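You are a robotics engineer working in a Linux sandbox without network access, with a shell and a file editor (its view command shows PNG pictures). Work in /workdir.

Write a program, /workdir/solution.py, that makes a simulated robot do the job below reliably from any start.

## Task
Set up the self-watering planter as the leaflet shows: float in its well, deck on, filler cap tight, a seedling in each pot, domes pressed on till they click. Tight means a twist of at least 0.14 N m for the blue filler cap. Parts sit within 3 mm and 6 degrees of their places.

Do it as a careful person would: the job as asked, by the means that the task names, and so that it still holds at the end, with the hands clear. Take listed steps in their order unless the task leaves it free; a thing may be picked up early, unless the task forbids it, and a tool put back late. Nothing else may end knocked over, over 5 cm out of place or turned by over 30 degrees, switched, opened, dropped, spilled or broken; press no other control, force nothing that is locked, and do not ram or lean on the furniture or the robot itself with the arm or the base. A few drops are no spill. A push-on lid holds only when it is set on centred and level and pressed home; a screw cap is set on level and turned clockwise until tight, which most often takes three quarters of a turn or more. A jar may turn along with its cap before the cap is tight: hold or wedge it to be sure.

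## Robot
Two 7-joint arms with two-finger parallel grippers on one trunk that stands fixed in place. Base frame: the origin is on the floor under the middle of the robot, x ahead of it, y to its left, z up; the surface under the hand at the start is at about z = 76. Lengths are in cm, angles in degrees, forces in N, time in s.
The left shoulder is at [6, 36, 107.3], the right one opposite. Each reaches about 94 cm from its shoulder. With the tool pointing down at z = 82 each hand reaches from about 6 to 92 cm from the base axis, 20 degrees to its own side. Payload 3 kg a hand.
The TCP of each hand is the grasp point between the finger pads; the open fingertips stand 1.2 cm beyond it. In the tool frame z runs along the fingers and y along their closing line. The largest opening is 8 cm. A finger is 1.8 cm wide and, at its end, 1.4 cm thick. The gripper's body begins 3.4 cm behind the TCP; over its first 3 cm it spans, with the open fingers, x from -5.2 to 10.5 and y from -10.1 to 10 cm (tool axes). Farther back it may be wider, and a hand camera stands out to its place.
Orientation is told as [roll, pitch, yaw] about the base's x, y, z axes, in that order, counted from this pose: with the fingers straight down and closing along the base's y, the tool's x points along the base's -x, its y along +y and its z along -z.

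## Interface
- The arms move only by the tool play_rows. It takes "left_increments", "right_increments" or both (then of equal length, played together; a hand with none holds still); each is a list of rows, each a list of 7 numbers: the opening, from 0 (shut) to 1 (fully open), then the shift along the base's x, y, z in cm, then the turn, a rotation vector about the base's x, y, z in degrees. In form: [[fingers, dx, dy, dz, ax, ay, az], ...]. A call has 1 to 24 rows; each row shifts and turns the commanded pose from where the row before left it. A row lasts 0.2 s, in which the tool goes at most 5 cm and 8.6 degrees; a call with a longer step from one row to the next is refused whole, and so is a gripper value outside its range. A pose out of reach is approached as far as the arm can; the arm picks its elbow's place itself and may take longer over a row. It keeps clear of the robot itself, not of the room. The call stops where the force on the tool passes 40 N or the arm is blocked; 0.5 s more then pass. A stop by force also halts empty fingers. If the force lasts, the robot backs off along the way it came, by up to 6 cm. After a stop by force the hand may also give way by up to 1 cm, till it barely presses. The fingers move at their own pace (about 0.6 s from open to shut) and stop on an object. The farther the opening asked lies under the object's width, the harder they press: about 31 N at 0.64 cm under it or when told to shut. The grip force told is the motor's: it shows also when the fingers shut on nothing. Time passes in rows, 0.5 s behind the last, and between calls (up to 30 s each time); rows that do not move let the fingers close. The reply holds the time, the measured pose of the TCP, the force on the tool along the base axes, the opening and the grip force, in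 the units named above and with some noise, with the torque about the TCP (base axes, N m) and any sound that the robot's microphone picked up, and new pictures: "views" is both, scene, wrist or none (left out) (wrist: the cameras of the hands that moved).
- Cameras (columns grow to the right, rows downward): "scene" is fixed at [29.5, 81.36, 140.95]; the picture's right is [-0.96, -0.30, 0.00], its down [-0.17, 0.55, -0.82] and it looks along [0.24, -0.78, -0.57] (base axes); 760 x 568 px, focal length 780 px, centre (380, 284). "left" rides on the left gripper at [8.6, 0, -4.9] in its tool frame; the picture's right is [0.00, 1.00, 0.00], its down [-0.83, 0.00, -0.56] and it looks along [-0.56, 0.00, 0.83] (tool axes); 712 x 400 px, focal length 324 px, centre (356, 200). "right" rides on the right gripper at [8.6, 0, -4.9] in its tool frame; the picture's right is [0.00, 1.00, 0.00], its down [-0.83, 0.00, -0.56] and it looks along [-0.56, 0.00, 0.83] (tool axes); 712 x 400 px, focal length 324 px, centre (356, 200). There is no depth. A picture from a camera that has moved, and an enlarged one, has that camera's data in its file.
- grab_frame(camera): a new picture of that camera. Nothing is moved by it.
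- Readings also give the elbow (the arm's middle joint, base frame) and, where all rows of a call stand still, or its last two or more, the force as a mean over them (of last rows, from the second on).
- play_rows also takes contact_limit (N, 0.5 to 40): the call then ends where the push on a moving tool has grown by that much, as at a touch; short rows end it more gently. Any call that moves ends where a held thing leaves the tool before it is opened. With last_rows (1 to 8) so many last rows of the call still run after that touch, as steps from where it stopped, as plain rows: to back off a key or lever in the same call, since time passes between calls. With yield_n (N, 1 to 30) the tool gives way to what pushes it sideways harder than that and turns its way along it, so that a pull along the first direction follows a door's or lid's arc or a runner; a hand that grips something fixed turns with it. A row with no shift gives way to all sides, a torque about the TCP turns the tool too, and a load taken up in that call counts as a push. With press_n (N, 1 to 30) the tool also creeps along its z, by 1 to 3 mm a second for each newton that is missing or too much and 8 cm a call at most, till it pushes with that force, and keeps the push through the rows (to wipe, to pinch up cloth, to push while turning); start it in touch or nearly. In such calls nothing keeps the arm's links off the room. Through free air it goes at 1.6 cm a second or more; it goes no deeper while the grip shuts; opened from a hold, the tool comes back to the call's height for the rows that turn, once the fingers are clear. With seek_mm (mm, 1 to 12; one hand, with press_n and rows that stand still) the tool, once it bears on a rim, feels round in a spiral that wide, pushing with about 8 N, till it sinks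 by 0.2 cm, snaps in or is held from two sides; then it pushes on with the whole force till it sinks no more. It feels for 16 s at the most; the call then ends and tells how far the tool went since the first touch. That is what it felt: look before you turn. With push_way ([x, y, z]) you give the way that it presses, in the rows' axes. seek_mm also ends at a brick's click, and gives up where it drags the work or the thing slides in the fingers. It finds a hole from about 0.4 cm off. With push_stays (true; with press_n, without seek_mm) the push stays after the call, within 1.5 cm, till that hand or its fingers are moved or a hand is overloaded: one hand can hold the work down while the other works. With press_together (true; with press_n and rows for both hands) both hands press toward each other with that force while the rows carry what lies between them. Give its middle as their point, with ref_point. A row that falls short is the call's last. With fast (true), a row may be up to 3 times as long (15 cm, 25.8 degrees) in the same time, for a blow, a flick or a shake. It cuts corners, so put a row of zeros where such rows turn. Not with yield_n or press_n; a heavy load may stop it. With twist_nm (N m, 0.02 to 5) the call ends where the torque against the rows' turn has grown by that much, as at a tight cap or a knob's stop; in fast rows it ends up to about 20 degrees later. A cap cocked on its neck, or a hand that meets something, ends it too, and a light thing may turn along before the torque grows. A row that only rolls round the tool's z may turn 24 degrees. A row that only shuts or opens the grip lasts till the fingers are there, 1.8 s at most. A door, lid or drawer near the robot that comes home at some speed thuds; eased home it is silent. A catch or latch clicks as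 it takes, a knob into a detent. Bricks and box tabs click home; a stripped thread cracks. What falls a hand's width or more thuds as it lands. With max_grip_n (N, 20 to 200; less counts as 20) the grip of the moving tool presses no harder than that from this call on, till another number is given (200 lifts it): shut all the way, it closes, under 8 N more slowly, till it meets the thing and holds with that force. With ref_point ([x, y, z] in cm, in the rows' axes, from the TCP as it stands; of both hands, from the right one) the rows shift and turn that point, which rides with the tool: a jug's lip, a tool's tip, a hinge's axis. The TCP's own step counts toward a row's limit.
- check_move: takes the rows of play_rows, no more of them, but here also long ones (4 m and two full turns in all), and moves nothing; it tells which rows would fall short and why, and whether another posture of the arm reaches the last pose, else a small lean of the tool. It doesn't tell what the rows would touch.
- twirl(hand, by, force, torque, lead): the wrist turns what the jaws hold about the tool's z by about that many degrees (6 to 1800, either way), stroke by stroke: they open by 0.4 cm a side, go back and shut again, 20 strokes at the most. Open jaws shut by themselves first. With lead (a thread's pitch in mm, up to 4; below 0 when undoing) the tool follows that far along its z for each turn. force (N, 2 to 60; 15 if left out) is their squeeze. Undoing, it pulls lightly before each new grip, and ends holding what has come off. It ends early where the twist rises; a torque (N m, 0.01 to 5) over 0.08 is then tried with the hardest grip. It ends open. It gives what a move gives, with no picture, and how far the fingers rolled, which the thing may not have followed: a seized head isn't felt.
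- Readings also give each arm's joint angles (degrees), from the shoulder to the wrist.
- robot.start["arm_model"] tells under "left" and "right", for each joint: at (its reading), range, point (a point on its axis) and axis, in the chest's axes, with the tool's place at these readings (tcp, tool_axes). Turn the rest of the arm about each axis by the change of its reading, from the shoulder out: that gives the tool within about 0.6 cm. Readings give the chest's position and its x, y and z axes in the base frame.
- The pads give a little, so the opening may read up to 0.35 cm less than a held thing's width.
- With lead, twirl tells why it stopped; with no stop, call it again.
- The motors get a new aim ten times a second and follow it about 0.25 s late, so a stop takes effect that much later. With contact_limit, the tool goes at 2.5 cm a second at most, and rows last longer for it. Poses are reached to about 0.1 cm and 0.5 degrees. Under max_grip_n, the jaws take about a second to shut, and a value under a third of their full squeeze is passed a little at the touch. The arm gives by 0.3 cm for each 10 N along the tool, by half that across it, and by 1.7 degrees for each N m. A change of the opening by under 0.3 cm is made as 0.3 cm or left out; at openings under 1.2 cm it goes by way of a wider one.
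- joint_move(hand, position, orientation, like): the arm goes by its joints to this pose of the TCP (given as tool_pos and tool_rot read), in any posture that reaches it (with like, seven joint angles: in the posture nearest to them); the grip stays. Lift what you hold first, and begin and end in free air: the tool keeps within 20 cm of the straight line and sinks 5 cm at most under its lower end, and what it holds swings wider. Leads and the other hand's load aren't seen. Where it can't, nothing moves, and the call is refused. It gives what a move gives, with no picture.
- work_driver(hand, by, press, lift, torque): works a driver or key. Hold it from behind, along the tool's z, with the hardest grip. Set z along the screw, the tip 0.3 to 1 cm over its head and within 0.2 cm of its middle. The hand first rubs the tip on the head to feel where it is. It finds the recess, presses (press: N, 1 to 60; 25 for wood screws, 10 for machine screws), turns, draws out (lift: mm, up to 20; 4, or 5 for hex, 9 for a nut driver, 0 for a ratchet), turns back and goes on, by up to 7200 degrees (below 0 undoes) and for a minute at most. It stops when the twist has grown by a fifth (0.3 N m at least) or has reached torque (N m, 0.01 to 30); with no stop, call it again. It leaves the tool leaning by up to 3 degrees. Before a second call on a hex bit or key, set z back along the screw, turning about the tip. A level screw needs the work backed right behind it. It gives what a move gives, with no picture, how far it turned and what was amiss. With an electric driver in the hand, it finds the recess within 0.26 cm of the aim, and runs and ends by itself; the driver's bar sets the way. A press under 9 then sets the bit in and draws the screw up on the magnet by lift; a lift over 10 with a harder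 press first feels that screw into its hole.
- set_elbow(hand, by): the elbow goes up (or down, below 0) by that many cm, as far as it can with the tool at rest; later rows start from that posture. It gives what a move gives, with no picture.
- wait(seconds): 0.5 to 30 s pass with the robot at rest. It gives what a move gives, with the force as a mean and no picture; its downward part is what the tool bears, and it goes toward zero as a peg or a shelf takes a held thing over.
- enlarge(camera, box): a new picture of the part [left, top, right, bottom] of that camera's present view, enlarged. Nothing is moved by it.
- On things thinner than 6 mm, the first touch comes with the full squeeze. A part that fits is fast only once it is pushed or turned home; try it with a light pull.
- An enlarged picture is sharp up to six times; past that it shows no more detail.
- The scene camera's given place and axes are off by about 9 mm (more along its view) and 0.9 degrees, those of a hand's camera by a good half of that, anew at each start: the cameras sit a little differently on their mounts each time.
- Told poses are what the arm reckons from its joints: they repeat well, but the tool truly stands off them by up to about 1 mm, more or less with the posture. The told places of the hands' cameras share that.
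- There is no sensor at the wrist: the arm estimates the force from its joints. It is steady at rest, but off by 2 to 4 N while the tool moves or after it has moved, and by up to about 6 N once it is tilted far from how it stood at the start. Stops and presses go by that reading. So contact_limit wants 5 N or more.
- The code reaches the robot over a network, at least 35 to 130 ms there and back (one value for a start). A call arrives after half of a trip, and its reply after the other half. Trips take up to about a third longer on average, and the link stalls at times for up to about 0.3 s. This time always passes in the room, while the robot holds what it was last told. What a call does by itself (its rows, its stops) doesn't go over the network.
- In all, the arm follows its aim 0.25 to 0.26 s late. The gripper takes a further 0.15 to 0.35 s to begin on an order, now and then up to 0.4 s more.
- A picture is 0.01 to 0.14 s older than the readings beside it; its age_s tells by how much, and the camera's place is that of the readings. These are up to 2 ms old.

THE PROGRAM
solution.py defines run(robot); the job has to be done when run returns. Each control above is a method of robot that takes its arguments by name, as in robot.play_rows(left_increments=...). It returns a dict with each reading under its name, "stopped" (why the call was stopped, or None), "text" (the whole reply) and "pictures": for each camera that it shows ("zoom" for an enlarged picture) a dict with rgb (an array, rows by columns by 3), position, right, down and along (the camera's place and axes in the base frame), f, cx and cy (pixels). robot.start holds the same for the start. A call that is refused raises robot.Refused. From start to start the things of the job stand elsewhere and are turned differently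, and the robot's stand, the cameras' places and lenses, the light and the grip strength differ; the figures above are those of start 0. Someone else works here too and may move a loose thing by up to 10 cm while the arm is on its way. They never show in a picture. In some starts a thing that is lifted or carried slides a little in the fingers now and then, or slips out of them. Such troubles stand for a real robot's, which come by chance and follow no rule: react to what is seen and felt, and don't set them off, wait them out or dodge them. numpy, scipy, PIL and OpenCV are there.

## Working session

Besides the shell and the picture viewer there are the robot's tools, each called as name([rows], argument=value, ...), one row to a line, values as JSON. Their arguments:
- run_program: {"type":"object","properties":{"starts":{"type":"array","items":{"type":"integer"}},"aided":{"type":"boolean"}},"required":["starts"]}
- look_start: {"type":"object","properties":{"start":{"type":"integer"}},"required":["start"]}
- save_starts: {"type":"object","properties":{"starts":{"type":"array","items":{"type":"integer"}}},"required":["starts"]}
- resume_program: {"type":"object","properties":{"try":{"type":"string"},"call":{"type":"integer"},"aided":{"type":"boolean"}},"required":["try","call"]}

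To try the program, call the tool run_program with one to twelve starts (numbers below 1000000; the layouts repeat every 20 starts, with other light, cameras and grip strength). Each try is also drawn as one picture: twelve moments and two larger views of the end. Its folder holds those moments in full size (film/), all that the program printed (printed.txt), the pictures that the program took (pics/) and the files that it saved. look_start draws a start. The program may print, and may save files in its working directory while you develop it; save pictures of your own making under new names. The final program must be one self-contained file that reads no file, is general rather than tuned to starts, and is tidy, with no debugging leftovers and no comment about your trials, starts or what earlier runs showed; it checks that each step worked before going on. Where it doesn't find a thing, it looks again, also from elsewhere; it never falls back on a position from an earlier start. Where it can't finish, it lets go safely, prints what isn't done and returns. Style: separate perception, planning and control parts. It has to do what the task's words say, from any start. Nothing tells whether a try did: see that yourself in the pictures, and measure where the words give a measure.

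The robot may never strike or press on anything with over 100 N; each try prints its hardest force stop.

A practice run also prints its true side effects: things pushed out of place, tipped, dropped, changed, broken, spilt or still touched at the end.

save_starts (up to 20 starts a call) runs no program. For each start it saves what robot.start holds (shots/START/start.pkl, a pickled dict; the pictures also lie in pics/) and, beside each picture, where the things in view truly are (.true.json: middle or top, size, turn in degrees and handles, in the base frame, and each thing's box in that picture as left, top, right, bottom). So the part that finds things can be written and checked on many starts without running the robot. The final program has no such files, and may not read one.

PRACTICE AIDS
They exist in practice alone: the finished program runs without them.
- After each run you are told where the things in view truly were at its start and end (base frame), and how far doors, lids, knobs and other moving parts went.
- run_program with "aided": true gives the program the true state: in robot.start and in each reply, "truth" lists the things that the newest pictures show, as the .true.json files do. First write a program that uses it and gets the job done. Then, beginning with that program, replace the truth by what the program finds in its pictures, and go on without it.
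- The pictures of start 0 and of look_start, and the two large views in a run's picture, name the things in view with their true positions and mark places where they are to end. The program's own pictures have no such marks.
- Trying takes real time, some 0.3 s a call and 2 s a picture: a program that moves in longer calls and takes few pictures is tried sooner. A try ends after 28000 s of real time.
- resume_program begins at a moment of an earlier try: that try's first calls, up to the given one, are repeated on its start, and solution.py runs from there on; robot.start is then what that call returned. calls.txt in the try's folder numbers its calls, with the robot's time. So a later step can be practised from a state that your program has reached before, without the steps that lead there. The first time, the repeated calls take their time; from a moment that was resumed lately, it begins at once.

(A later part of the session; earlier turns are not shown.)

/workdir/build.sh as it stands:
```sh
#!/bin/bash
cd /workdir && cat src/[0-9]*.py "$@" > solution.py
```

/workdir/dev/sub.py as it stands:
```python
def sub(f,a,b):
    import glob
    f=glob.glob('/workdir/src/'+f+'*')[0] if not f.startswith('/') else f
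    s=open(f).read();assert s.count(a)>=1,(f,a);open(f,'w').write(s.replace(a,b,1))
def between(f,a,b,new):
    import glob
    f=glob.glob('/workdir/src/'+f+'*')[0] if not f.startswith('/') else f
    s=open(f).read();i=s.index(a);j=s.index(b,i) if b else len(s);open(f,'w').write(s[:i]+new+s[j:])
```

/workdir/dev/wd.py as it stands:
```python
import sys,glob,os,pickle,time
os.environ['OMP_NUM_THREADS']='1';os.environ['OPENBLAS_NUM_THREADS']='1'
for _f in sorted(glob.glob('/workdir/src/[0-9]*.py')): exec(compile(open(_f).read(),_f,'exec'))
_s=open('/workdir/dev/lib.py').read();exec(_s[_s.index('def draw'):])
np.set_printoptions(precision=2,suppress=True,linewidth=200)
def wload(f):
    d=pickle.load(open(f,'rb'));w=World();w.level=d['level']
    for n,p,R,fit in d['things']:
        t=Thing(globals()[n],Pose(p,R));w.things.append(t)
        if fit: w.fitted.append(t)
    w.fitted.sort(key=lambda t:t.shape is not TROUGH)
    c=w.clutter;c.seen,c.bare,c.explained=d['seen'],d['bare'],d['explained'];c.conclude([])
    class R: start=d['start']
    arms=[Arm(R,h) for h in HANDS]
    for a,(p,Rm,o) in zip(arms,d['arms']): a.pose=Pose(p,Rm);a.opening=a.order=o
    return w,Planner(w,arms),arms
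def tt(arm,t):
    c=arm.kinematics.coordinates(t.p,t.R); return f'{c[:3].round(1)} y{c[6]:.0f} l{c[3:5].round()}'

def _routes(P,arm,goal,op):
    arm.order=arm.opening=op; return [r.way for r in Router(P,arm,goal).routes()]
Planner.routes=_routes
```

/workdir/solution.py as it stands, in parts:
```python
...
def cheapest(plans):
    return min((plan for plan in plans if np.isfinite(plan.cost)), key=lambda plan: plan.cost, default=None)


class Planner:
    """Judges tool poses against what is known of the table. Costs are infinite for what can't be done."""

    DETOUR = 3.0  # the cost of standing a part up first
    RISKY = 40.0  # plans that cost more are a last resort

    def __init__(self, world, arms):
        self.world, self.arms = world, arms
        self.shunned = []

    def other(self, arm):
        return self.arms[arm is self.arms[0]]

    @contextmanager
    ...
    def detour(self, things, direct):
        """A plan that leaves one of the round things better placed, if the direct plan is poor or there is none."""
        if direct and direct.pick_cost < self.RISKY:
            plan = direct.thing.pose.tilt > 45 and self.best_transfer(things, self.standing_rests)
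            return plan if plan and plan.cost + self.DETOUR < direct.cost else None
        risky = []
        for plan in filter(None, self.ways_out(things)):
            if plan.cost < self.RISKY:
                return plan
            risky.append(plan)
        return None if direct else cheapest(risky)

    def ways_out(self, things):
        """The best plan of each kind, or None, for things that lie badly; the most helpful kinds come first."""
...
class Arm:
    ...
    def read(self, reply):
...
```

```bash
cd /workdir && cat src/60_arm.py src/62_mover.py
```

```text
# ======================================================================================================
# Control: one arm, its gripper and its camera
# ======================================================================================================

class Arm:
    """Sends rows to one arm and keeps its readings. What it holds (load) rides with it, at hold in the tool frame."""

    GRIP_N, MOST_ROWS = 20, 24

    def __init__(self, robot, hand):
        self.robot, self.hand = robot, hand
        self.kinematics, self.camera = Kinematics(hand, robot.start), Camera()
        self.load = self.hold = self.grips = None
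        self.snaps, self.attempts, self.leaning = 0, 0, False
        self.read(robot.start)
        self.order = min(self.opening, 8.0)
        self.lens = View(self.camera, robot.start["pictures"][hand], self.pose, self.opening)
        self.eye = self.pose.inverse() @ self.lens.told
        self.home = Pose([35, 54 * SIDE[hand], 108], TOOL_DOWN)
        self.bulk_at_home = self.kinematics.bulk(self.kinematics.joints(self.home)[None])[0]

    def read(self, reply):
        R = Rotation.from_euler("xyz", reply[f"{self.hand}_tool_rot"], degrees=True).as_matrix()
        self.pose = Pose(reply[f"{self.hand}_tool_pos"], R @ TOOL_DOWN)
        self.opening = reply[f"{self.hand}_opening"]
        self.force = np.array(reply[f"{self.hand}_contact_force"])
        self.joints = np.array(reply[f"{self.hand}_joint angles"])
        if self.load:
            self.load.pose = self.pose @ self.hold

    def call(self, control, **arguments):
        try:
            reply = getattr(self.robot, control)(**arguments)
        except self.robot.Refused as refusal:
            raise Trouble(f"{control} was refused: {refusal}") from refusal
        self.read(reply)
        self.snaps += "snap" in str(reply.get("heard"))
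        return reply

    def rows(self, poses):
        return [[self.order / 8, *map(float, b.p - a.p), *map(float, turn_vector(b.R @ a.R.T))]
                for a, b in zip([self.pose] + poses, poses)]

    def play(self, poses, **options):
        """Moves through the poses, a row for each; returns the last reply."""
        rows = self.rows(poses)
        for first in range(0, len(rows), self.MOST_ROWS):
            reply = self.call("play_rows", **{f"{self.hand}_increments": rows[first:first + self.MOST_ROWS]}, **options)
            was_leaning, self.leaning = self.leaning, "leant on" in reply["text"]
            if self.leaning and not was_leaning:
                raise Trouble(f"the {self.hand} arm brushed against something")
            if reply["stopped"]:
                break
        if self.load and reply["stopped"]:
            self.call("wait", seconds=1.0)
        if self.load and self.opening < self.grips.width / 2 - 0.1:
            load, self.load = self.load, None
            raise Lost(load, f"the {load.name} slipped out of the fingers")
        return reply

    def path(self, waypoints, step, turn_step, eased=False):
        return [pose for a, b in zip([self.pose] + waypoints, waypoints)
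                for pose in self.kinematics.between(a, b, step, turn_step, eased)]

    def can_follow(self, waypoints):
        """Asks the robot whether it reaches all along that way from its present posture."""
        rows = self.rows(self.path(waypoints, 40, 50))
        try:
            return "every row is in reach" in self.robot.check_move(**{f"{self.hand}_increments": rows})["text"]
        except self.robot.Refused:
            return False

    def follow(self, waypoints, step=4.8):
        """Moves through free air. After a push the arm aims deeper than it stands, so a miss is made up for."""
        goal = waypoints[-1]
        reply = self.play(self.path(waypoints, step, 8.3, eased=True) + [goal])
        if not reply["stopped"] and 0.4 < self.pose.off(goal)[0] < 2.5:
            reply = self.play(self.path([goal], step, 8.3) + [goal])
        if reply["stopped"] or self.pose.off(goal)[0] > 1.0:
            raise Trouble(f"the {self.hand} arm did not get where it should: {reply['stopped'] or 'it fell short'}")

    def wound_up(self, by):
        """Whether a joint stands that far from the posture that the plans reckon with."""
        return abs(self.joints - self.kinematics.joints(self.pose)).max() > by

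    def unwind(self):
        orientation = Rotation.from_matrix(self.pose.R @ TOOL_DOWN).as_euler("xyz", degrees=True)
        self.call("joint_move", hand=self.hand, position=self.pose.p.tolist(), orientation=orientation.tolist(),
                  like=self.kinematics.joints(self.pose).tolist())

    def settle(self, pose):
        """Goes to a pose close by, and corrects what is left."""
        self.follow([pose], 2.0)
        for _ in range(2):
            if np.any(np.greater(self.pose.off(pose), (0.025, 0.15))):
                self.follow([pose])

    def feel(self, *stages, limit=6.0):
        """Moves through (pose, cm a row) stages till the tool touches something; returns the reply."""
        poses = [self.pose]
        for pose, step in stages:
            poses += self.kinematics.between(poses[-1], pose, step, 3.0)
        return self.play(poses[1:], contact_limit=limit)

    def press(self, force, rows=6, **options):
        return self.play([self.pose] * rows, press_n=force, **options)

    def twirl(self, by, torque, pitch):
        """Turns what lies between the fingers; returns how far they rolled, and whether it came to bear that torque."""
        text = self.call("twirl", hand=self.hand, by=by, force=25, torque=torque, lead=pitch)["text"]
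        self.order = self.opening
        rolled = re.search(r"fingers rolled: -?([\d.]+)", text)
        return float(rolled[1]) if rolled else 0.0, "torque asked" in text

    def open_to(self, opening):
        self.order = opening
        self.play([self.pose] * 2, max_grip_n=self.GRIP_N)

    def aimed(self, point, yaw, lean, distance):
        """The tool pose at which the camera looks at the point from that distance."""
        R = tool_rotation(yaw, lean)
        return Pose(point - R @ self.eye.along(distance).p, R)

    def look(self, points=None):
        """A picture of all that the camera sees, or an enlarged one of the given points."""
        if points is None:
            reply = self.robot.grab_frame(camera=self.hand)
        else:
            size = self.lens.size
            pixels = self.lens.pixels((self.pose @ self.eye @ self.camera.mount).to_local(points)).clip(0, size)
            half = size / 2 * np.clip(np.max(np.ptp(pixels, axis=0) / size) * 1.1, 1 / 6, 0.995)
            centre = np.clip((pixels.min(axis=0) + pixels.max(axis=0)) / 2, half, size - half)
            reply = self.robot.enlarge(camera=self.hand, box=[*map(float, centre - half), *map(float, centre + half)])
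        return View(self.camera, next(iter(reply["pictures"].values())), self.pose, self.opening)


# ======================================================================================================
# Control: getting about, and looking
# ======================================================================================================

class Mover:
    """Moves one arm at a time along planned ways; the other waits at its home, off to the side."""

    def __init__(self, arms, planner):
        self.arms, self.planner = arms, planner

    @property
    def snaps(self):
        """How many clicks have been heard so far."""
        return sum(arm.snaps for arm in self.arms)

    def travel(self, arm, goals, alone=True):
        """Takes the arm to the first of the goals to which there is a way, and returns that one's number."""
        if alone:
            self.park(self.planner.other(arm))
            if not arm.load and arm.wound_up(50):
                self.park(arm)
        numbers = range(len(goals))
        for number in (*numbers[:3], *numbers[3::len(goals) // 6 + 1]):
            for route in Router(self.planner, arm, goals[number]).routes()[:3 if len(goals) > 1 else 8]:
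                if arm.can_follow(route.way):
                    if not route.narrow:
                        arm.follow(route.way)
                    elif arm.feel(*((pose, 1.0) for pose in route.way), limit=12)["stopped"]:
                        raise Trouble(f"the {arm.hand} arm touched something on its way")
                    return number
        raise Trouble(f"the {arm.hand} arm finds no way")

    def park(self, arm):
        if arm.pose.off(arm.home)[0] > 2:
            self.travel(arm, [arm.home], alone=False)
            if not arm.load and arm.wound_up(25):
                arm.unwind()

    def back_off(self):
        """Gets the hands out from between things: straight up with a load, else back the way they point."""
        for arm in self.arms:
            for distance in (0, 3, 6, 9):
                pose = arm.pose.shifted(distance * EZ) if arm.load else arm.pose.along(-distance)
                if np.isfinite(self.planner.judge(arm, [pose], arm.opening, under_way=True, caution=6)[0]):
                    break
            if distance and arm.can_follow([pose]):
                arm.follow([pose], 1.5)

    def holds(self, thing):
        """The arm that holds the thing, if any does."""
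        return next((arm for arm in self.arms if arm.load is thing), None)

    def nearest(self, point):
        return min(self.arms, key=lambda arm: norm(arm.pose.p - point))

    def arm_for(self, point):
        """The arm that holds something, or else the one on that side."""
        return max(self.arms, key=lambda arm: (arm.load is not None, SIDE[arm.hand] * point[1]))


class Scout:
    """Takes the pictures from which things are found."""

    # Each view: the point looked at, from the board's middle and to the hand's own side; yaw, lean and distance.
    SURVEY = [(2, 10, 0, 15, 42), (3, 12, 45, -10, 36), (3, 10, 0, -22, 36), (3, 8, -45, -5, 36),
              (10, 27, -55, -5, 38), (8, 30, 0, -15, 34), (-8, 20, 0, -20, 34),
              (10, 17, -145, -22, 34)]
    OVERVIEW = [(14, 32, -60, -5, 62), (16, 40, 0, -5, 62), (12, 30, 0, -22, 60),
                (18, 14, 0, 0, 66), (14, 32, 50, -5, 62)]
    PROMISING = {**FAINT, DOME: 0.58}  # any white edge looks a little like the rim of a dome

    def __init__(self, world, mover):
        self.world, self.mover = world, mover
        self.leads, self.doubted = [], None

    def high_view(self, arm, pose):
        """Goes, high over the table, to that pose or the nearest that the arm reaches, and takes a picture."""
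        for _ in range(30):
            if arm.kinematics.reaches(pose):
                break
            out = (pose.p - arm.kinematics.points[0]) * [1, 1, 0]
            pose = pose.shifted(1.5 * unit(out) * np.sign(55 - norm(out)))
        if arm.can_follow([pose]):
            arm.follow([pose])
        return arm.look()

    def board_view(self, arm, board, x, y, yaw, lean, distance):
        side = SIDE[arm.hand]
        return self.high_view(arm, arm.aimed(board.middle + [x, side * y, 0], side * yaw, lean, distance))

    def survey(self):
        """Finds everything, with both cameras from many sides."""
        world, arms, views, close_views, far_views = self.world, self.mover.arms, [], [], []
        for arm in arms:
            arm.follow([arm.home])
        for arm in arms:
            views.append(self.high_view(arm, Pose([45, 14 * SIDE[arm.hand], 112], TOOL_DOWN)))
            arm.camera.balance(views[-1])
            arm.follow([arm.home])
        board = Search(BOARD, views, Ground()).long_thing(np.array([65, 0]), 30)
        for arm in arms:
            far_views += [self.board_view(arm, board, *view) for view in self.OVERVIEW]
            for x, y, *rest in self.SURVEY:
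                views.append(self.board_view(arm, board, x, y, *rest))
                if y < 15:
                    close_views.append(arm.look(board.middle + [1, 0, 2] + circle(10, 0)[0]))
            arm.follow([arm.home])
        world.find_large(board, views, close_views, far_views)
        for shape in (POT, PLUG, CAP, FLOAT, DOME):
            for thing in world.sightings(shape, views, world.one(BOARD).middle, np.array([25, 50])):
                world.accept(thing)
                if shape in world.missing() and thing not in world.things:
                    self.leads.append(thing.middle)
        for view in views + far_views:
            world.clutter.add(view, world.things)
        world.clutter.conclude(world.things)

    def views_of(self, point, count, distance):
        """Pictures of a place from different sides."""
        arm, views = self.mover.arm_for(point), []
        for _ in range(count):
            self.mover.travel(arm, self.mover.planner.viewpoints(arm, point, distance, views))
            views.append(arm.look())
            if arm.load:
                views[-1].fingers.append(Thing(arm.load.shape, arm.load.pose))
        return views

    def forget(self, thing):
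        """Notes that a thing has to be looked for anew, first near where it was."""
        if thing.shape.round:
            self.world.strike_out(thing)
            self.leads.insert(0, thing.middle * [1, 1, 0] + (TABLE_Z + 3) * EZ)
        else:
            self.doubted = thing

    def find_long_thing(self, thing):
        """Looks for the planter or the loose deck, which stays in doubt till it is found."""
        self.doubted = thing
        self.world.find_again(thing, self.views_of(thing.middle, 4, 38))
        self.doubted = None

    def look_around(self, place):
        """Looks whether the missing parts sit in their seats, and returns what else may be one of them."""
        world, views = self.world, self.views_of(place, 3, 32)
        if world.one(TROUGH).distance(place) < 6:
            world.refit_planter(views)
            if world.deck_came_off(views):
                self.find_long_thing(world.one(DECK))
        for shape in world.missing():
            world.find_seated(shape, views)
        return [thing for shape in world.missing() for thing in world.sightings(shape, views, place, 16)]

    def find_missing(self):
        """Looks for what was lost: where it was last, and then all over the place of work.

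        A sighting is checked from more sides, at once if it is promising, and else when no place is left to search.
        """
        world, sightings = self.world, []
        if self.doubted:
            self.find_long_thing(self.doubted)
        places = self.leads + list(world.one(BOARD).middle + grid((-14, 6), (-36, -12, 12, 36), (2,)))
        places, self.leads = sorted(places, key=lambda place: norm(place - places[0])), []
        while world.missing():
            sightings = [thing for thing in sightings if thing.shape in world.missing() and thing.score > 0.3]
            best = best_of(sightings) if sightings else None
            if best and (best.score > self.PROMISING.get(best.shape, LIKELY) or not places):
                sightings.remove(best)
                world.accept(world.search(best, self.views_of(best.middle, 4, 28)).round_thing(best.middle))
            elif places:
                sightings += self.look_around(places.pop(0))
            else:
                raise Trouble(f"a {world.missing()[0].name} is not to be found")
```

```bash
cd /workdir && cat dev/t88.py && ./build.sh && timeout 550 python dev/t88.py dev/wd_043_start17_691.pkl dev/wd_043_start9_773.pkl
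```

```text
exec(open('/workdir/dev/wd.py').read())
for f in sys.argv[1:]:
    w,P,arms=wload(f)
    t=w.loose(DOME)[0];seat=w.seats(DOME)[2]
    d=P.best_transfer([t],lambda t:[seat.pose]);print(f,d and (d.pick_cost,d.cost,d.arm.hand,tt(d.arm,t.pose@d.grip)))
    for p in P.ways_out([t]):
        if p:
            tool=p.thing.pose@p.grip if isinstance(p,Transfer) else p.tool
            print(type(p).__name__,p.thing.name,round(getattr(p,'pick_cost',0),1),round(p.cost,1),p.arm.hand,tt(p.arm,tool),[w.clutter.distance(tool.to_world(q)).min().round(1) for q,_ in hand_points(6)])
        else: print(None)
dev/wd_043_start17_691.pkl None
None
None
Transfer dome 12.3 17.6 right [ 48.  -34.4  79.4] y60 l[-45.   7.] [np.float64(3.4), np.float64(3.0), np.float64(0.0)]
Transfer dome 5.4 13.1 right [ 47.7 -34.2  80.1] y73 l[-41. -11.] [np.float64(4.2), np.float64(4.5), np.float64(1.5)]
Transfer dome 4.6 11.3 right [ 47.9 -34.5  79.5] y77 l[-21. -17.] [np.float64(4.2), np.float64(4.5), np.float64(1.5)]
Transfer dome 4.3 8.9 right [ 47.6 -34.3  80.1] y81 l[-32. -20.] [np.float64(4.5), np.float64(4.5), np.float64(2.1)]
Transfer dome 2.0 6.8 right [ 47.9 -34.7  79.5] y-4 l[ 20. -13.] [np.float64(5.4), np.float64(6.2), np.float64(3.4)]
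Transfer dome 1.5 6.4 right [ 47.7 -35.   80.2] y-4 l[ 20. -13.] [np.float64(6.7), np.float64(5.6), np.float64(4.5)]
None
None
None
None
Shove dome 0 -5.6 right [ 51.6 -31.1  79.3] y0 l[-15. -15.] [np.float64(4.2), np.float64(4.5), np.float64(2.6)]
dev/wd_043_start9_773.pkl None
Transfer dome 74.0 118.8 right [ 74.7 -42.1  78.5] y218 l[-12.  -9.] [np.float64(-0.6), np.float64(0.0), np.float64(-0.6)]
Transfer dome 57.3 65.9 right [ 74.8 -41.9  78.9] y34 l[-29.  16.] [np.float64(0.0), np.float64(0.0), np.float64(-1.9)]
Transfer dome 57.9 66.7 right [ 73.7 -42.9  78.5] y38 l[ 18. -24.] [np.float64(0.0), np.float64(0.0), np.float64(-0.6)]
Transfer dome 37.4 40.7 right [ 74.4 -41.8  78.7] y128 l[-36. -28.] [np.float64(0.0), np.float64(0.0), np.float64(-0.6)]
None
None
None
None
None
None
None
None
None
```

```bash
cd /workdir && cat src/30_world.py src/26_clutter.py src/42_hand.py
```

```text
# ======================================================================================================
# Perception: what is known of the table, kept up to date from new pictures
# ======================================================================================================

COUNTS = {FLOAT: 1, CAP: 1, POT: 3, PLUG: 3, DOME: 3}
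STAND_Z = TABLE_Z + BOARD.THICKNESS - STAND.low[2]


class Seat:
    """Where a part belongs on another (base). They meet by entry above it; turned or pressed, it sinks by travel."""

    # How far aside, high and tilted a seated part may seem: the trough's white walls and a seedling's soil show poorly.
    LEEWAY = {DECK: (0.7, 0.18, 3.2), PLUG: (0.9, 0.7, 10)}

    def __init__(self, shape, base, offset, entry, travel=0.0):
        self.shape, self.base, self.offset, self.entry, self.travel = shape, base, offset, entry, travel

    @property
    def pose(self):
        return self.base.pose @ self.offset

    @property
    def up(self):
        return self.base.pose.axis

    def depth(self, thing):
        return -self.pose.to_local(thing.pose.p)[2]

    def holds(self, thing):
        """Whether the thing sits here."""
        pose = self.pose.along(-np.clip(self.depth(thing), 0, self.travel))
        off = pose.to_local(thing.middle) - self.shape.middle
        angle = angle_between(pose.axis, thing.pose.axis) if self.shape.round else pose.off(thing.pose)[1]
        limits = self.LEEWAY.get(self.shape, (0.3, 0.3, 5))
        return thing.shape is self.shape and np.all(np.less((norm(off[:2]), abs(off[2]), angle), limits))


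class World:
    """The known things, and those of them that belong to the planter by now (fitted)."""

    def __init__(self):
        self.things, self.fitted, self.level = [], [], None
        self.clutter, self.doubted_places = Clutter(), []

    def of(self, *shapes):
        return [thing for thing in self.things if thing.shape in shapes]

    def one(self, shape):
        return self.of(shape)[0]

    def loose(self, *shapes):
        return [thing for thing in self.of(*shapes) if thing not in self.fitted]

    def others(self, *things):
        return [other for other in self.things if other not in things and other.shape is not BOARD]

    def missing(self):
        return [shape for shape, count in COUNTS.items() if len(self.of(shape)) < count]

    def ground(self, without=None):
        bearers = self.of(BOARD, STAND, TROUGH, DECK) + [thing for thing in self.fitted if thing.shape.round]
        return Ground([thing for thing in bearers if thing is not without])

    def stands_firm(self, trough):
        """Whether the trough is level, and borne wherever something will be pressed onto it."""
        under = Ground(self.of(BOARD)).under(trough.pose.to_world(rectangle(12.5, 1.6, 0)[0]))
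        return trough.pose.tilt < 2 and np.ptp(under) < 0.3

    def is_on_planter(self, thing):
        return np.all(abs(self.one(TROUGH).pose.to_local(thing.middle)[:2]) < TROUGH.HALF)

    def seats(self, shape):
        trough, deck = self.one(TROUGH), self.one(DECK)
        pots = [pot for pot in self.of(POT) if pot in self.fitted]
        pots.sort(key=lambda pot: deck.pose.to_local(pot.pose.p)[0])
        places = {FLOAT: [(trough, TROUGH.WELL_X, 0.8, 2.6)],
                  DECK: [(trough, 0, 5.3, 1.1)],
                  CAP: [(deck, DECK.NECK_X, 1.55, 0.57, 0.6)],
                  POT: [(deck, x, -2.5, 3.0) for x in DECK.HOLES_X],
                  PLUG: [(pot, 0, 0.4, 3.6) for pot in pots],
                  DOME: [(pot, 0, 4.1, 2.9, 0.1) for pot in pots]}
        return [Seat(shape, base, Pose([x, 0, z]), *lengths) for base, x, z, *lengths in places[shape]]

    def search(self, thing, views):
        return Search(thing.shape, views, self.ground(thing), self.others(thing))

    def shift(self, thing, pose):
        """Gives the thing a new pose; the whole planter goes along with a part of it."""
        before = thing.pose
        thing.move_to(pose)
        if thing in self.fitted:
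            motion = (thing.pose @ before.inverse()).rigid()
            for other in self.fitted:
                if other is not thing:
                    other.pose = motion @ other.pose

    def find_large(self, board, views, close_views, far_views):
        """Finds deck, trough and leaflet around the board, and calibrates the cameras on the first two."""
        clear = clearest_views(views, board.middle, [], 6)
        deck = Search(DECK, clear, Ground(height=STAND_Z)).long_thing(board.middle, 24)
        calibrate([deck], views + close_views, [])
        trough = Search(TROUGH, clear, Ground([board])).long_thing(board.middle, 24, (0.3, 4))
        if min(deck.score, trough.score) < 0.3 or calibrate([deck, trough], views + close_views, [deck, trough]) < 0.6:
            raise Trouble("the trough and the deck don't show clearly")
        board = Search(BOARD, views, Ground(), [deck, trough]).long_thing(board.middle, 2)
        leaflet = Search(LEAFLET, far_views, Ground(), [deck, trough]).long_thing(board.middle, 36)
        self.things, self.fitted = [board, deck, trough] + [leaflet] * (leaflet.score > LIKELY), [trough]
        self.level = trough.pose.p[2]

    def is_new(self, thing, sighted=()):
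        """Whether the round thing is another than the known ones of its kind, and than those just sighted."""
        others = (*sighted, *self.of(thing.shape))
        return all(norm(thing.middle - other.middle) > 1.4 * thing.shape.radius for other in others)

    def sightings(self, shape, views, centre, half):
        """What may be missing parts of that kind around the centre; the likeliest come first."""
        wanted, others, ground, found = COUNTS[shape] - len(self.of(shape)), self.others(), self.ground(), []
        for spot in Search(shape, views, ground, others).spots(centre[:2] - half, centre[:2] + half, wanted + 4):
            clear = clearest_views(views, spot, others, 5)
            if clear and sum(thing.score > 0.65 for thing in found) < wanted:
                found.append(Search(shape, clear, ground, others).round_thing(spot))
                found.sort(key=lambda thing: -thing.score)
                found = [thing for i, thing in enumerate(found) if self.is_new(thing, found[:i])]
        return [thing for thing in found if thing.score > 0.25]

    def accept(self, thing):
        """Takes a sighting for a missing part, if it is good enough."""
        if thing.shape in self.missing() and thing.score > FAINT.get(thing.shape, LIKELY) and self.is_new(thing):
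            self.things.append(thing)

    def find_again(self, thing, views):
        """Finds the planter, or the loose deck, within a hand's width of where it was."""
        others = [other for other in self.loose(DECK, *COUNTS) if other is not thing]
        if thing in self.fitted:
            thing = self.one(TROUGH)
            search = Search(Assembly(self.fitted), views, Ground(self.of(BOARD)), others)
            found = search.long_thing(thing.middle, 14, (0.3, 4))
        else:
            search = self.search(thing, views)
            on_stand = Search(DECK, views, Ground(height=STAND_Z), others).long_thing(thing.middle, 14, (0.3, 4))
            found = search.fallen_thing(thing.middle, 14, best_of([on_stand, search.near(thing.pose, 5, height=0.5)]))
        if found.certainty < LIKELY:
            raise Lost(thing, f"the {thing.name} is not to be found")
        self.shift(thing, found.pose)
        if thing in self.fitted and abs(thing.pose.p[2] - self.level) > 0.3:
            self.level = thing.pose.p[2]

    def refit(self, thing, views):
        """Brings the place of a thing up to date."""
        search, standing = self.search(thing, views), thing.pose.tilt < 1.5 or thing in self.fitted
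        found = search.near(thing.pose, 0.03 if standing else 5, height=0.08 if standing else 0.2)
        if thing in self.loose(*COUNTS) and found.match < (0.68 if standing else 0.6):
            other = search.round_thing(thing.middle)
            if other.match > found.match + 0.08 and other.score > found.score:
                found = other
        if found.certainty < FAINT.get(thing.shape, LIKELY) or angle_between(found.pose.axis, thing.pose.axis) > 25:
            raise Lost(thing, f"the {thing.name} is no longer as it was seen")
        self.shift(thing, found.pose)

    def refit_planter(self, views):
        """Brings the planter's place up to date. It slides about, but keeps its height and its tilt."""
        trough = self.one(TROUGH)
        search = Search(Assembly(self.fitted), views, None, self.others(*self.fitted))
        found = search.near(trough.pose.at_height(self.level), 0.03, height=0.02)
        if found.match < 0.45:
            raise Lost(trough, "the planter is no longer where it was seen")
        self.shift(trough, found.pose)

    def refit_base(self, base, view):
        """Corrects the planter's place from a close picture of that part of it."""
        found = self.search(base, [view]).fitted(Belief(base.pose, (0.1, 0.1, 0.01), (0.03, 0.03, 0.05)), 0.2)
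        if found.match > 0.4:
            self.shift(base, found.pose)

    def seen_in(self, seat, thing, views):
        """Whether the pictures show the thing in that seat; if so, it belongs to the planter from now on.

        An empty well or pot has edges much like those of a float or a seedling, so their colours have to show.
        A thing that was not put there has to show more clearly than one that was.
        """
        def best(shift, tilt, reach):
            starts = [seat.pose.along(-depth) for depth in np.arange(0, seat.travel + 0.1, 0.3)]
            fits = [search.fitted(Belief(start, shift, tilt), reach) for start in starts]
            return max(fits, key=lambda fit: fit.match)

        search = self.search(thing, views)
        seated, free = best(0.05, 0.3, 0.2), best(0.5, 5, 0.6)
        found = free if free.match > seated.match + 0.12 else seated
        margin = seated.score - 0.3 if thing.shape in (FLOAT, PLUG) else seated.certainty - LIKELY
        shows = margin > (0 if thing in self.things else 0.12) or free.score > SURE
        if not (shows and seat.holds(found)):
            return False
        self.admit(thing, seat, seat.depth(found))
        return True

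    def admit(self, thing, seat, depth):
        thing.pose = seat.pose.along(-np.clip(depth, 0, seat.travel))
        self.things += [thing] * (thing not in self.things)
        self.fitted += [thing] * (thing not in self.fitted)

    def strike_out(self, thing):
        self.things = [other for other in self.things if other is not thing]
        self.fitted = [other for other in self.fitted if other is not thing]

    def deck_came_off(self, views):
        """Whether the deck, which nothing holds in place as long as it is bare, has left its ledges."""
        deck = self.one(DECK)
        if self.fitted[-1] is not deck or self.seen_in(self.seats(DECK)[0], deck, views):
            return False
        self.fitted.remove(deck)
        return True

    def find_seated(self, shape, views):
        """Looks whether a missing part sits in one of its seats."""
        for seat in self.seats(shape):
            if seat.base in self.fitted and shape in self.missing() and not any(map(seat.holds, self.of(shape))):
                self.seen_in(seat, Thing(shape, seat.pose), views)

    def check_neighbours(self, view, but):
        """Sees that the loose parts that the picture should show plainly are there. Each place is doubted but once."""
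        for thing in self.loose(*COUNTS):
            plain = view.scale(thing.middle) > 9 and view.shows(thing.skin, self.others(thing)).mean() > 0.9
            if plain and thing is not but and all(norm(thing.middle - place) > 1 for place in self.doubted_places):
                if self.search(thing, [view]).near(thing.pose, 2, 0.6).certainty < 0.35:
                    self.doubted_places.append(thing.middle)
                    raise Lost(thing, f"a {thing.name} is no longer where it was seen")


# ======================================================================================================
# Perception: things that are no part of the job
# ======================================================================================================

class Clutter:
    """The room that other things may take up: what the pictures don't show to be in front of a known surface."""

    CELL, LOW, SIZE = 1.5, np.array([33.0, -78.0, TABLE_Z + 1.0]), np.array([54, 105, 32])
    OVERHANG = 9.0

    def __init__(self):
        self.points = self.LOW + self.CELL * grid(*map(np.arange, self.SIZE))
        self.seen, self.bare = np.zeros((2, len(self.points)), np.float32)
        self.explained = np.zeros(len(self.points), bool)
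        self.distances, self.open_table = np.full(self.SIZE, 99.0), np.zeros(self.SIZE[:2], bool)

    def add(self, view, known):
        large = [thing for thing in known if not thing.shape.round]
        backdrop = np.maximum.reduce([view.colour(name, 1) for name in ("pale", "green")]) * ~view.clear_of(large, 1)
        bare = cv2.erode(np.uint8(backdrop + view.colour("wood", 1) > 0.4), np.ones((5, 5), np.uint8))
        row, column, inside = (a[0] for a in view.cells(self.points, np.zeros((1, 3)), 1))
        inside &= view.clear_of(view.fingers + [thing for thing in known if thing.shape.round], 1)[row, column]
        for thing in large:
            behind = inside & ~view.clear_of([thing], 1)[row, column]
            inside[behind] = ~thing.hides(self.points[behind], view.eye.p)
        self.seen += inside
        self.bare += inside * bare[row, column]

    def conclude(self, known):
        """Keeps the suspect room that is joined to the table or was often seen.

        The unseen room above it counts too, though less, and some way beside that, as a tall thing may overhang.
        """
        for thing in known:
            points = self.points if thing.shape is LEAFLET else self.points * [1, 1, 0] + thing.middle * EZ
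            self.explained |= thing.distance(points) < (0.5 if thing.shape is BOARD else 2.2)
        seen, bare, explained = (a.reshape(self.SIZE) for a in (self.seen, self.bare, self.explained))
        unrefuted = bare < 0.05 * seen + 0.1
        labels = ndimage.label(unrefuted & (seen > 4) & ~explained, np.ones((3, 3, 3)))[0]
        often = np.flatnonzero(np.bincount(labels[seen > 8]) > 3)
        taken = np.isin(labels, [*labels[..., 0].flat, *often]) & (labels > 0)
        above = np.logical_or.accumulate(ndimage.binary_opening(taken, np.ones((2, 2, 1))), axis=2)
        above = ndimage.distance_transform_edt(~above, (self.CELL, self.CELL, 99)) <= self.OVERHANG
        unseen = self.distances_to(ndimage.binary_opening(unrefuted & (seen <= 4), np.ones((3, 3, 3))) & above)
        self.open_table = (bare[..., 0] > 0.6 * seen[..., 0]) & (seen[..., 0] > 1)
        self.distances = np.minimum(self.distances_to(taken), np.maximum(unseen, unseen / 2) + 1.5)

    def distances_to(self, room):
        if not room.any():
            return np.full(self.SIZE, 99.0)
        return self.CELL * (ndimage.distance_transform_edt(~room) - ndimage.distance_transform_edt(room) + room)

    def cells(self, points):
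        return tuple(np.moveaxis(np.rint((points - self.LOW) / self.CELL).astype(int).clip(0, self.SIZE - 1), -1, 0))

    def distance(self, points):
        return np.maximum(self.distances[self.cells(points)], self.LOW[0] - points[..., 0])

    def is_open(self, points):
        """Whether the table was seen to be bare at those points."""
        return self.open_table[self.cells(points)[:2]] & (points[..., 0] > self.LOW[0])


# ======================================================================================================
# Planning: the hand, and the ways to hold each part
# ======================================================================================================

TIP = box_skin((-0.9, 0, -0.6), (0.9, 1.45, 1.2), 0.5)
ROOT = box_skin((-1.05, 0, -3.4), (1.05, 1.45, -0.6), 0.75)
ROOT[:, 1] += np.interp(ROOT[:, 2], (-2.4, -0.6), (1.15, 0))
BODY = np.vstack([box_skin((-2.1, -10.2, -10), (2.1, 10.2, -3.4), 1.4),
                  box_skin((-5.2, -1.9, -8.2), (-2.8, 1.9, -4.5), 1.3),
                  box_skin((7, -1.6, -8.8), (11, 1.6, -4.3), 1.3),
                  line((2.5, 0, -8.5), (8, 0, -5), 1.0)[0],
                  box_skin((-3.2, -9, -15), (3.2, 9, -10.5), 2.3)])


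def hand_points(opening):
    """Groups of points over the hand, in the tool frame, each with the gap that it should keep."""
    def both(finger):
        return np.vstack([(finger + opening / 2 * EY) * [1, side, 1] for side in (1, -1)])
    return [(both(TIP), 0.3), (both(ROOT), 0.5), (BODY, 1.2)]


class Grips:
    """The tool poses, in a part's own frame, in which it can be held, and how much each is to be avoided."""

    def __init__(self, width, pads, yaws=(0,), leans=range(-170, 181, 10), spare=1.6, back=0.0, frame=Pose()):
        self.width, self.opening, self.release = width, width + spare, width + 0.6 * spare
        self.poses, self.costs = [], []
        for (*pad, cost), yaw, lean in itertools.product(pads, yaws, leans):
            self.poses.append(frame @ Pose(pad, tool_rotation(yaw, lean)).along(-PAD - back))
            self.costs.append(cost)


def by_fingertips(width, *heights):
    return Grips(width, [(0, 0, z, 0) for z in heights], (0, 7.5), spare=1.0, back=0.5)


def end_to_end(shape, out):
    """Grips on a lying part's two ends, that far above its axis."""
    lying = Pose(R=turn(-90 * EY))
    return Grips(shape.height, [(shape.height / 2, 0, out, 0)], (90, -90), span(20, 10), 1.2, frame=lying)


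def by_a_web(leans, cost):
    """Grips on the deck between two of its holes."""
    pads = [(x, 0, z, cost + abs(x) + 6 * z) for x in (0.8, -5.6) for z in (0.25, 0.65, 1.03)]
    return Grips(2.2, pads, (90, -90), leans, 1.6)


GRIPS = {
    FLOAT: Grips(0.8, [(0, 0, 5.2, 0), (0.6, 0, 5.2, 2), (-0.6, 0, 5.2, 2)], spare=2.2),
    CAP: Grips(3.3, [(0, 0, 1.08, 0), (0, 0, 1.42, 1.5), (0, 0, 0.75, 0), (0, 0, 0.42, 0), (0, 0, 0.08, 1.5)]),
    POT: Grips(4.7, [(0, 0, 3.5, 0), (0, 0, 4.2, 0.5), (0, 0, 4.5, 4)]),
    PLUG: Grips(3.3, [(0, 0, 4.0, 0), (0, 0, 4.75, 0.5), (0, 0, 5.0, 4)]),
    DOME: Grips(4.75, [(0, 0, 1.9, 0), (0, 0, 2.4, 0.5), (0, 0, 1.3, 0.5)]),
    DECK: Grips(2.2, [(0.8, 0, 0.25, 0), (0.8, 0, 1.03, 5)], yaws=(90, -90), leans=(0,), spare=2.2),
    TROUGH: Grips(0.95, [(0, 3.25, 5.0, 0), (0, -3.25, 5.0, 0)], yaws=(0, 180), leans=(0,), spare=1.8),
}
# Poorer grips, which will do to move a part out of a tight place.
SPARE_GRIPS = {
    FLOAT: [by_fingertips(1.7, 0.6, 1.6), end_to_end(FLOAT, 0.3)],
    CAP: [by_fingertips(3.3, 0.4, 1.1), end_to_end(CAP, 1.0)],
    POT: [by_fingertips(4.7, 3.5), by_fingertips(3.8, 1.0), end_to_end(POT, 1.55)],
    PLUG: [by_fingertips(3.3, 4.0, 3.0), by_fingertips(3.0, 1.2)],
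    DOME: [by_fingertips(4.75, 1.0, 2.2), end_to_end(DOME, 0.3)],
    DECK: [by_a_web(range(-40, 11, 10), 0), by_a_web((20, 30, 40), 10)],  # the latter hide its face from the camera
}

# The tilt at which each part lies on its side; one from which it falls onto its foot, and one onto its side.
LYING = {FLOAT: 90, CAP: 90, POT: 79, PLUG: 84, DOME: 89}
RIGHTING = {FLOAT: 12, CAP: 28, POT: 16, PLUG: 12, DOME: 24}
TOPPLING = {FLOAT: 90, CAP: 102, POT: 115, PLUG: 84, DOME: 110}


def spins(pose, shape, step=15):
    """The poses that are all the same for that shape; the first has its y level."""
    if not shape.round:
        return [pose]
    first = Pose(pose.p, tilted(pose.tilt, bearing(pose.axis) if pose.tilt > 3 else 0.0)).aligned(pose.axis)
    return [first @ Pose(R=R) for R in yawed(np.arange(0, 360, step))]
```

```bash
cd /workdir && cp -r src dev/src_048 && python - <<'E'
exec(open('/workdir/dev/sub.py').read())
sub('44','''        risky = []
        for plan in filter(None, self.ways_out(things)):
            if plan.cost < self.RISKY:
                return plan
            risky.append(plan)
        return None if direct else cheapest(risky)
''','''        ranked = {}
        for rank, plan in enumerate(self.ways_out(things)):
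            if plan and (plan.cost < self.RISKY or not direct):
                ranked[plan] = plan.cost + rank * self.DETOUR
                if plan.cost < self.ROOMY:
                    break
        return min(ranked, key=ranked.get, default=None)
''')
sub('44','''    RISKY = 40.0  # plans that cost more are a last resort
''','''    ROOMY = 15.0  # plans that cost less are good enough
    RISKY = 40.0  # plans that cost more are a last resort
''')
E
./build.sh; python dev/unused.py; awk 'length>120' solution.py; python -c "import solution"; head -30 solution.py; cat dev/t43.py | head -60; ls dev/wd_*.pkl
```

```text
never read: []
unused in curves {'eye'}
"""Set up the self-watering planter: float, deck, filler cap, pots, seedlings, domes.

Parts of this file, in order: geometry, part models, perception, planning, control, the job.
Lengths are in cm, angles in degrees, forces in N, all in the robot's base frame unless said otherwise.
"""
import itertools
import re
from collections import OrderedDict
from contextlib import contextmanager
from functools import partial

import cv2
import numpy as np
from scipy import ndimage
from scipy.linalg import block_diag
from scipy.spatial.transform import Rotation

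# ======================================================================================================
# Geometry
# ======================================================================================================

EX, EY, EZ = np.eye(3)
TOOL_DOWN = np.diag([-1.0, 1.0, -1.0])
HANDS = ("left", "right")
SIDE = {"left": 1, "right": -1}


def norm(v, axis=-1):
    return np.linalg.norm(v, axis=axis)

"Monte-Carlo of dropped parts: t43.py seed0 seed1 [shape]"
import sys
A=sys.argv[1:];sys.argv=['x']
exec(open('/workdir/dev/t10.py').read())
import copy
WORLDS=[1,2,3,4,5,6,7,9,10,11,12,14,15,16,17]
TILTS={FLOAT:[90,90,90,0],CAP:[0,180,180,90],POT:[79,79,180,0],PLUG:[84,84,84,0],DOME:[89,152,0]}
_C={}
def case(seed,only=None):
    rng=np.random.default_rng(seed);s=WORLDS[rng.integers(len(WORLDS))]
    if s not in _C: _C[s]=(perceived(s),FakeRobot(s))
    W0,r=_C[s];W=World();W.clutter=W0.clutter;W.things=[Thing(t.shape,t.pose) for t in W0.things]
    P=Planner(W,[Arm(r,h) for h in HANDS]);tr=W.one(TROUGH)
    if not W.stands_firm(tr): tr.pose=P.firm_places(tr)[0]
    W.fitted=[tr];W.level=tr.pose.p[2]
    order=[(FLOAT,0),(DECK,0),(CAP,0)]+[(sh,i) for sh in(POT,PLUG,DOME) for i in range(3)]
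    k=[0,2,3,4,5,6,7,8,9,10,11,0,2][rng.integers(13)]
    for sh,i in order[:k]:
        t=W.loose(sh)[rng.integers(len(W.loose(sh)))]
        if sh is DECK: W.things.append(Thing(STAND,t.pose))
        W.admit(t,W.seats(sh)[i],0.6)
    sh,i=order[k];seat=W.seats(sh)[i];t=W.loose(sh)[rng.integers(len(W.loose(sh)))];g=W.ground(t)
    if only and sh.name[:2] not in only: return None
    p0=t.pose.p
    for _ in range(500):
        u=rng.random();xy=(p0+u*(seat.pose.p-p0))[:2]+rng.normal(size=2)*4.5
        tilt=TILTS[sh][rng.integers(len(TILTS[sh]))];R=turn(rng.random()*360*EZ)@turn(tilt*EY)
        t.pose=Pose(g.rest(sh,R,xy[None])[0],R);sk=t.skin
        if any(o.distance(sk).min()<-0.02 for o in W.others(t)): continue
        if W.clutter.distance(sk).min()<0: continue
        low=sk[sk[:,2]<sk[:,2].min()+0.4]
        if (low[:,2]-g.under(low)>0.6).mean()>0.25: continue
        if any(o.shape.round and norm((o.middle-t.middle)[:2])<o.shape.radius+.5 for o in W.others(t)): continue
        return s,W,P,r,seat,t
def solve(W,P,r,seat,t):
    j=Job.__new__(Job);j.world,j.planner=W,P
    class M: arms=P.arms
    j.mover=M;out=[]
    class H:
        def take(s,p):
            gi=[k for k,v in globals().items() if isinstance(v,dict) and k.isupper() and any(p.grips is g or isinstance(g,(list,tuple)) and p.grips in g for g in v.values())]
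            out.append(f'{p.thing.pose.tilt:.0f}>{p.goal.tilt:.0f}'+('' if p.thing is t else ' '+p.thing.name)+(f' w{p.grips.width}' if p.grips is not GRIPS.get(p.thing.shape) else '')+f' c{p.cost:.0f}');s.p=p
        def shove(s,p):
            out.append(f'{"roll" if p.rolls else "shove"} {p.shift[:2].round()} c{p.cost:.0f}');q=p.thing;d=p.shift/2 if p.rolls else p.shift*(1-.8/norm(p.shift));R=q.pose.R
            R=turn(np.cross(q.pose.axis,d)[2]*{PLUG:4,POT:6}.get(q.shape,0)*EZ)@R
            q.pose=Pose(W.ground(q).rest(q.shape,R,(q.middle+d)[None,:2])[0],R)
        def put_aside(s,arm,goals):
            q=s.p.thing;q.pose=goals[0]
            if 45<q.pose.tilt<120:
                R=turn(np.degrees(np.arctan2(q.pose.axis[1],q.pose.axis[0]))*EZ)@turn(LYING[q.shape]*EY);q.pose=Pose(W.ground(q).rest(q.shape,R,q.middle[None,:2])[0],R)
            if q.pose.tilt<45: q.pose=Pose(W.ground(q).rest(q.shape,np.eye(3),q.pose.p[None,:2])[0])
    class S:
        forget=find_missing=lambda *a:None
    j.scout=S();j.handler=H();old=W.loose
    W.loose=lambda *sh:[x for x in old(*sh) if x is t or x.shape is not t.shape or len(sh)>1]
    try: j.take_for(seat);return True,out
    except Trouble: return False,out
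if A and A[0].lstrip('@').split(',')[0].isdigit():
  for seed in (map(int,A[0][1:].split(',')) if A[0][0]=='@' else range(int(A[0]),int(A[1]))):
    c=case(seed,A[2:] or None)
dev/wd_025_start1_102.pkl
dev/wd_026_start51_470.pkl
dev/wd_026_start51_528.pkl
dev/wd_026_start51_555.pkl
dev/wd_026_start56_569.pkl
dev/wd_026_start57_261.pkl
dev/wd_040_start146_162.pkl
dev/wd_043_start17_691.pkl
dev/wd_043_start18_506.pkl
dev/wd_043_start18_507.pkl
dev/wd_043_start9_773.pkl
dev/wd_047_start193_313.pkl
```

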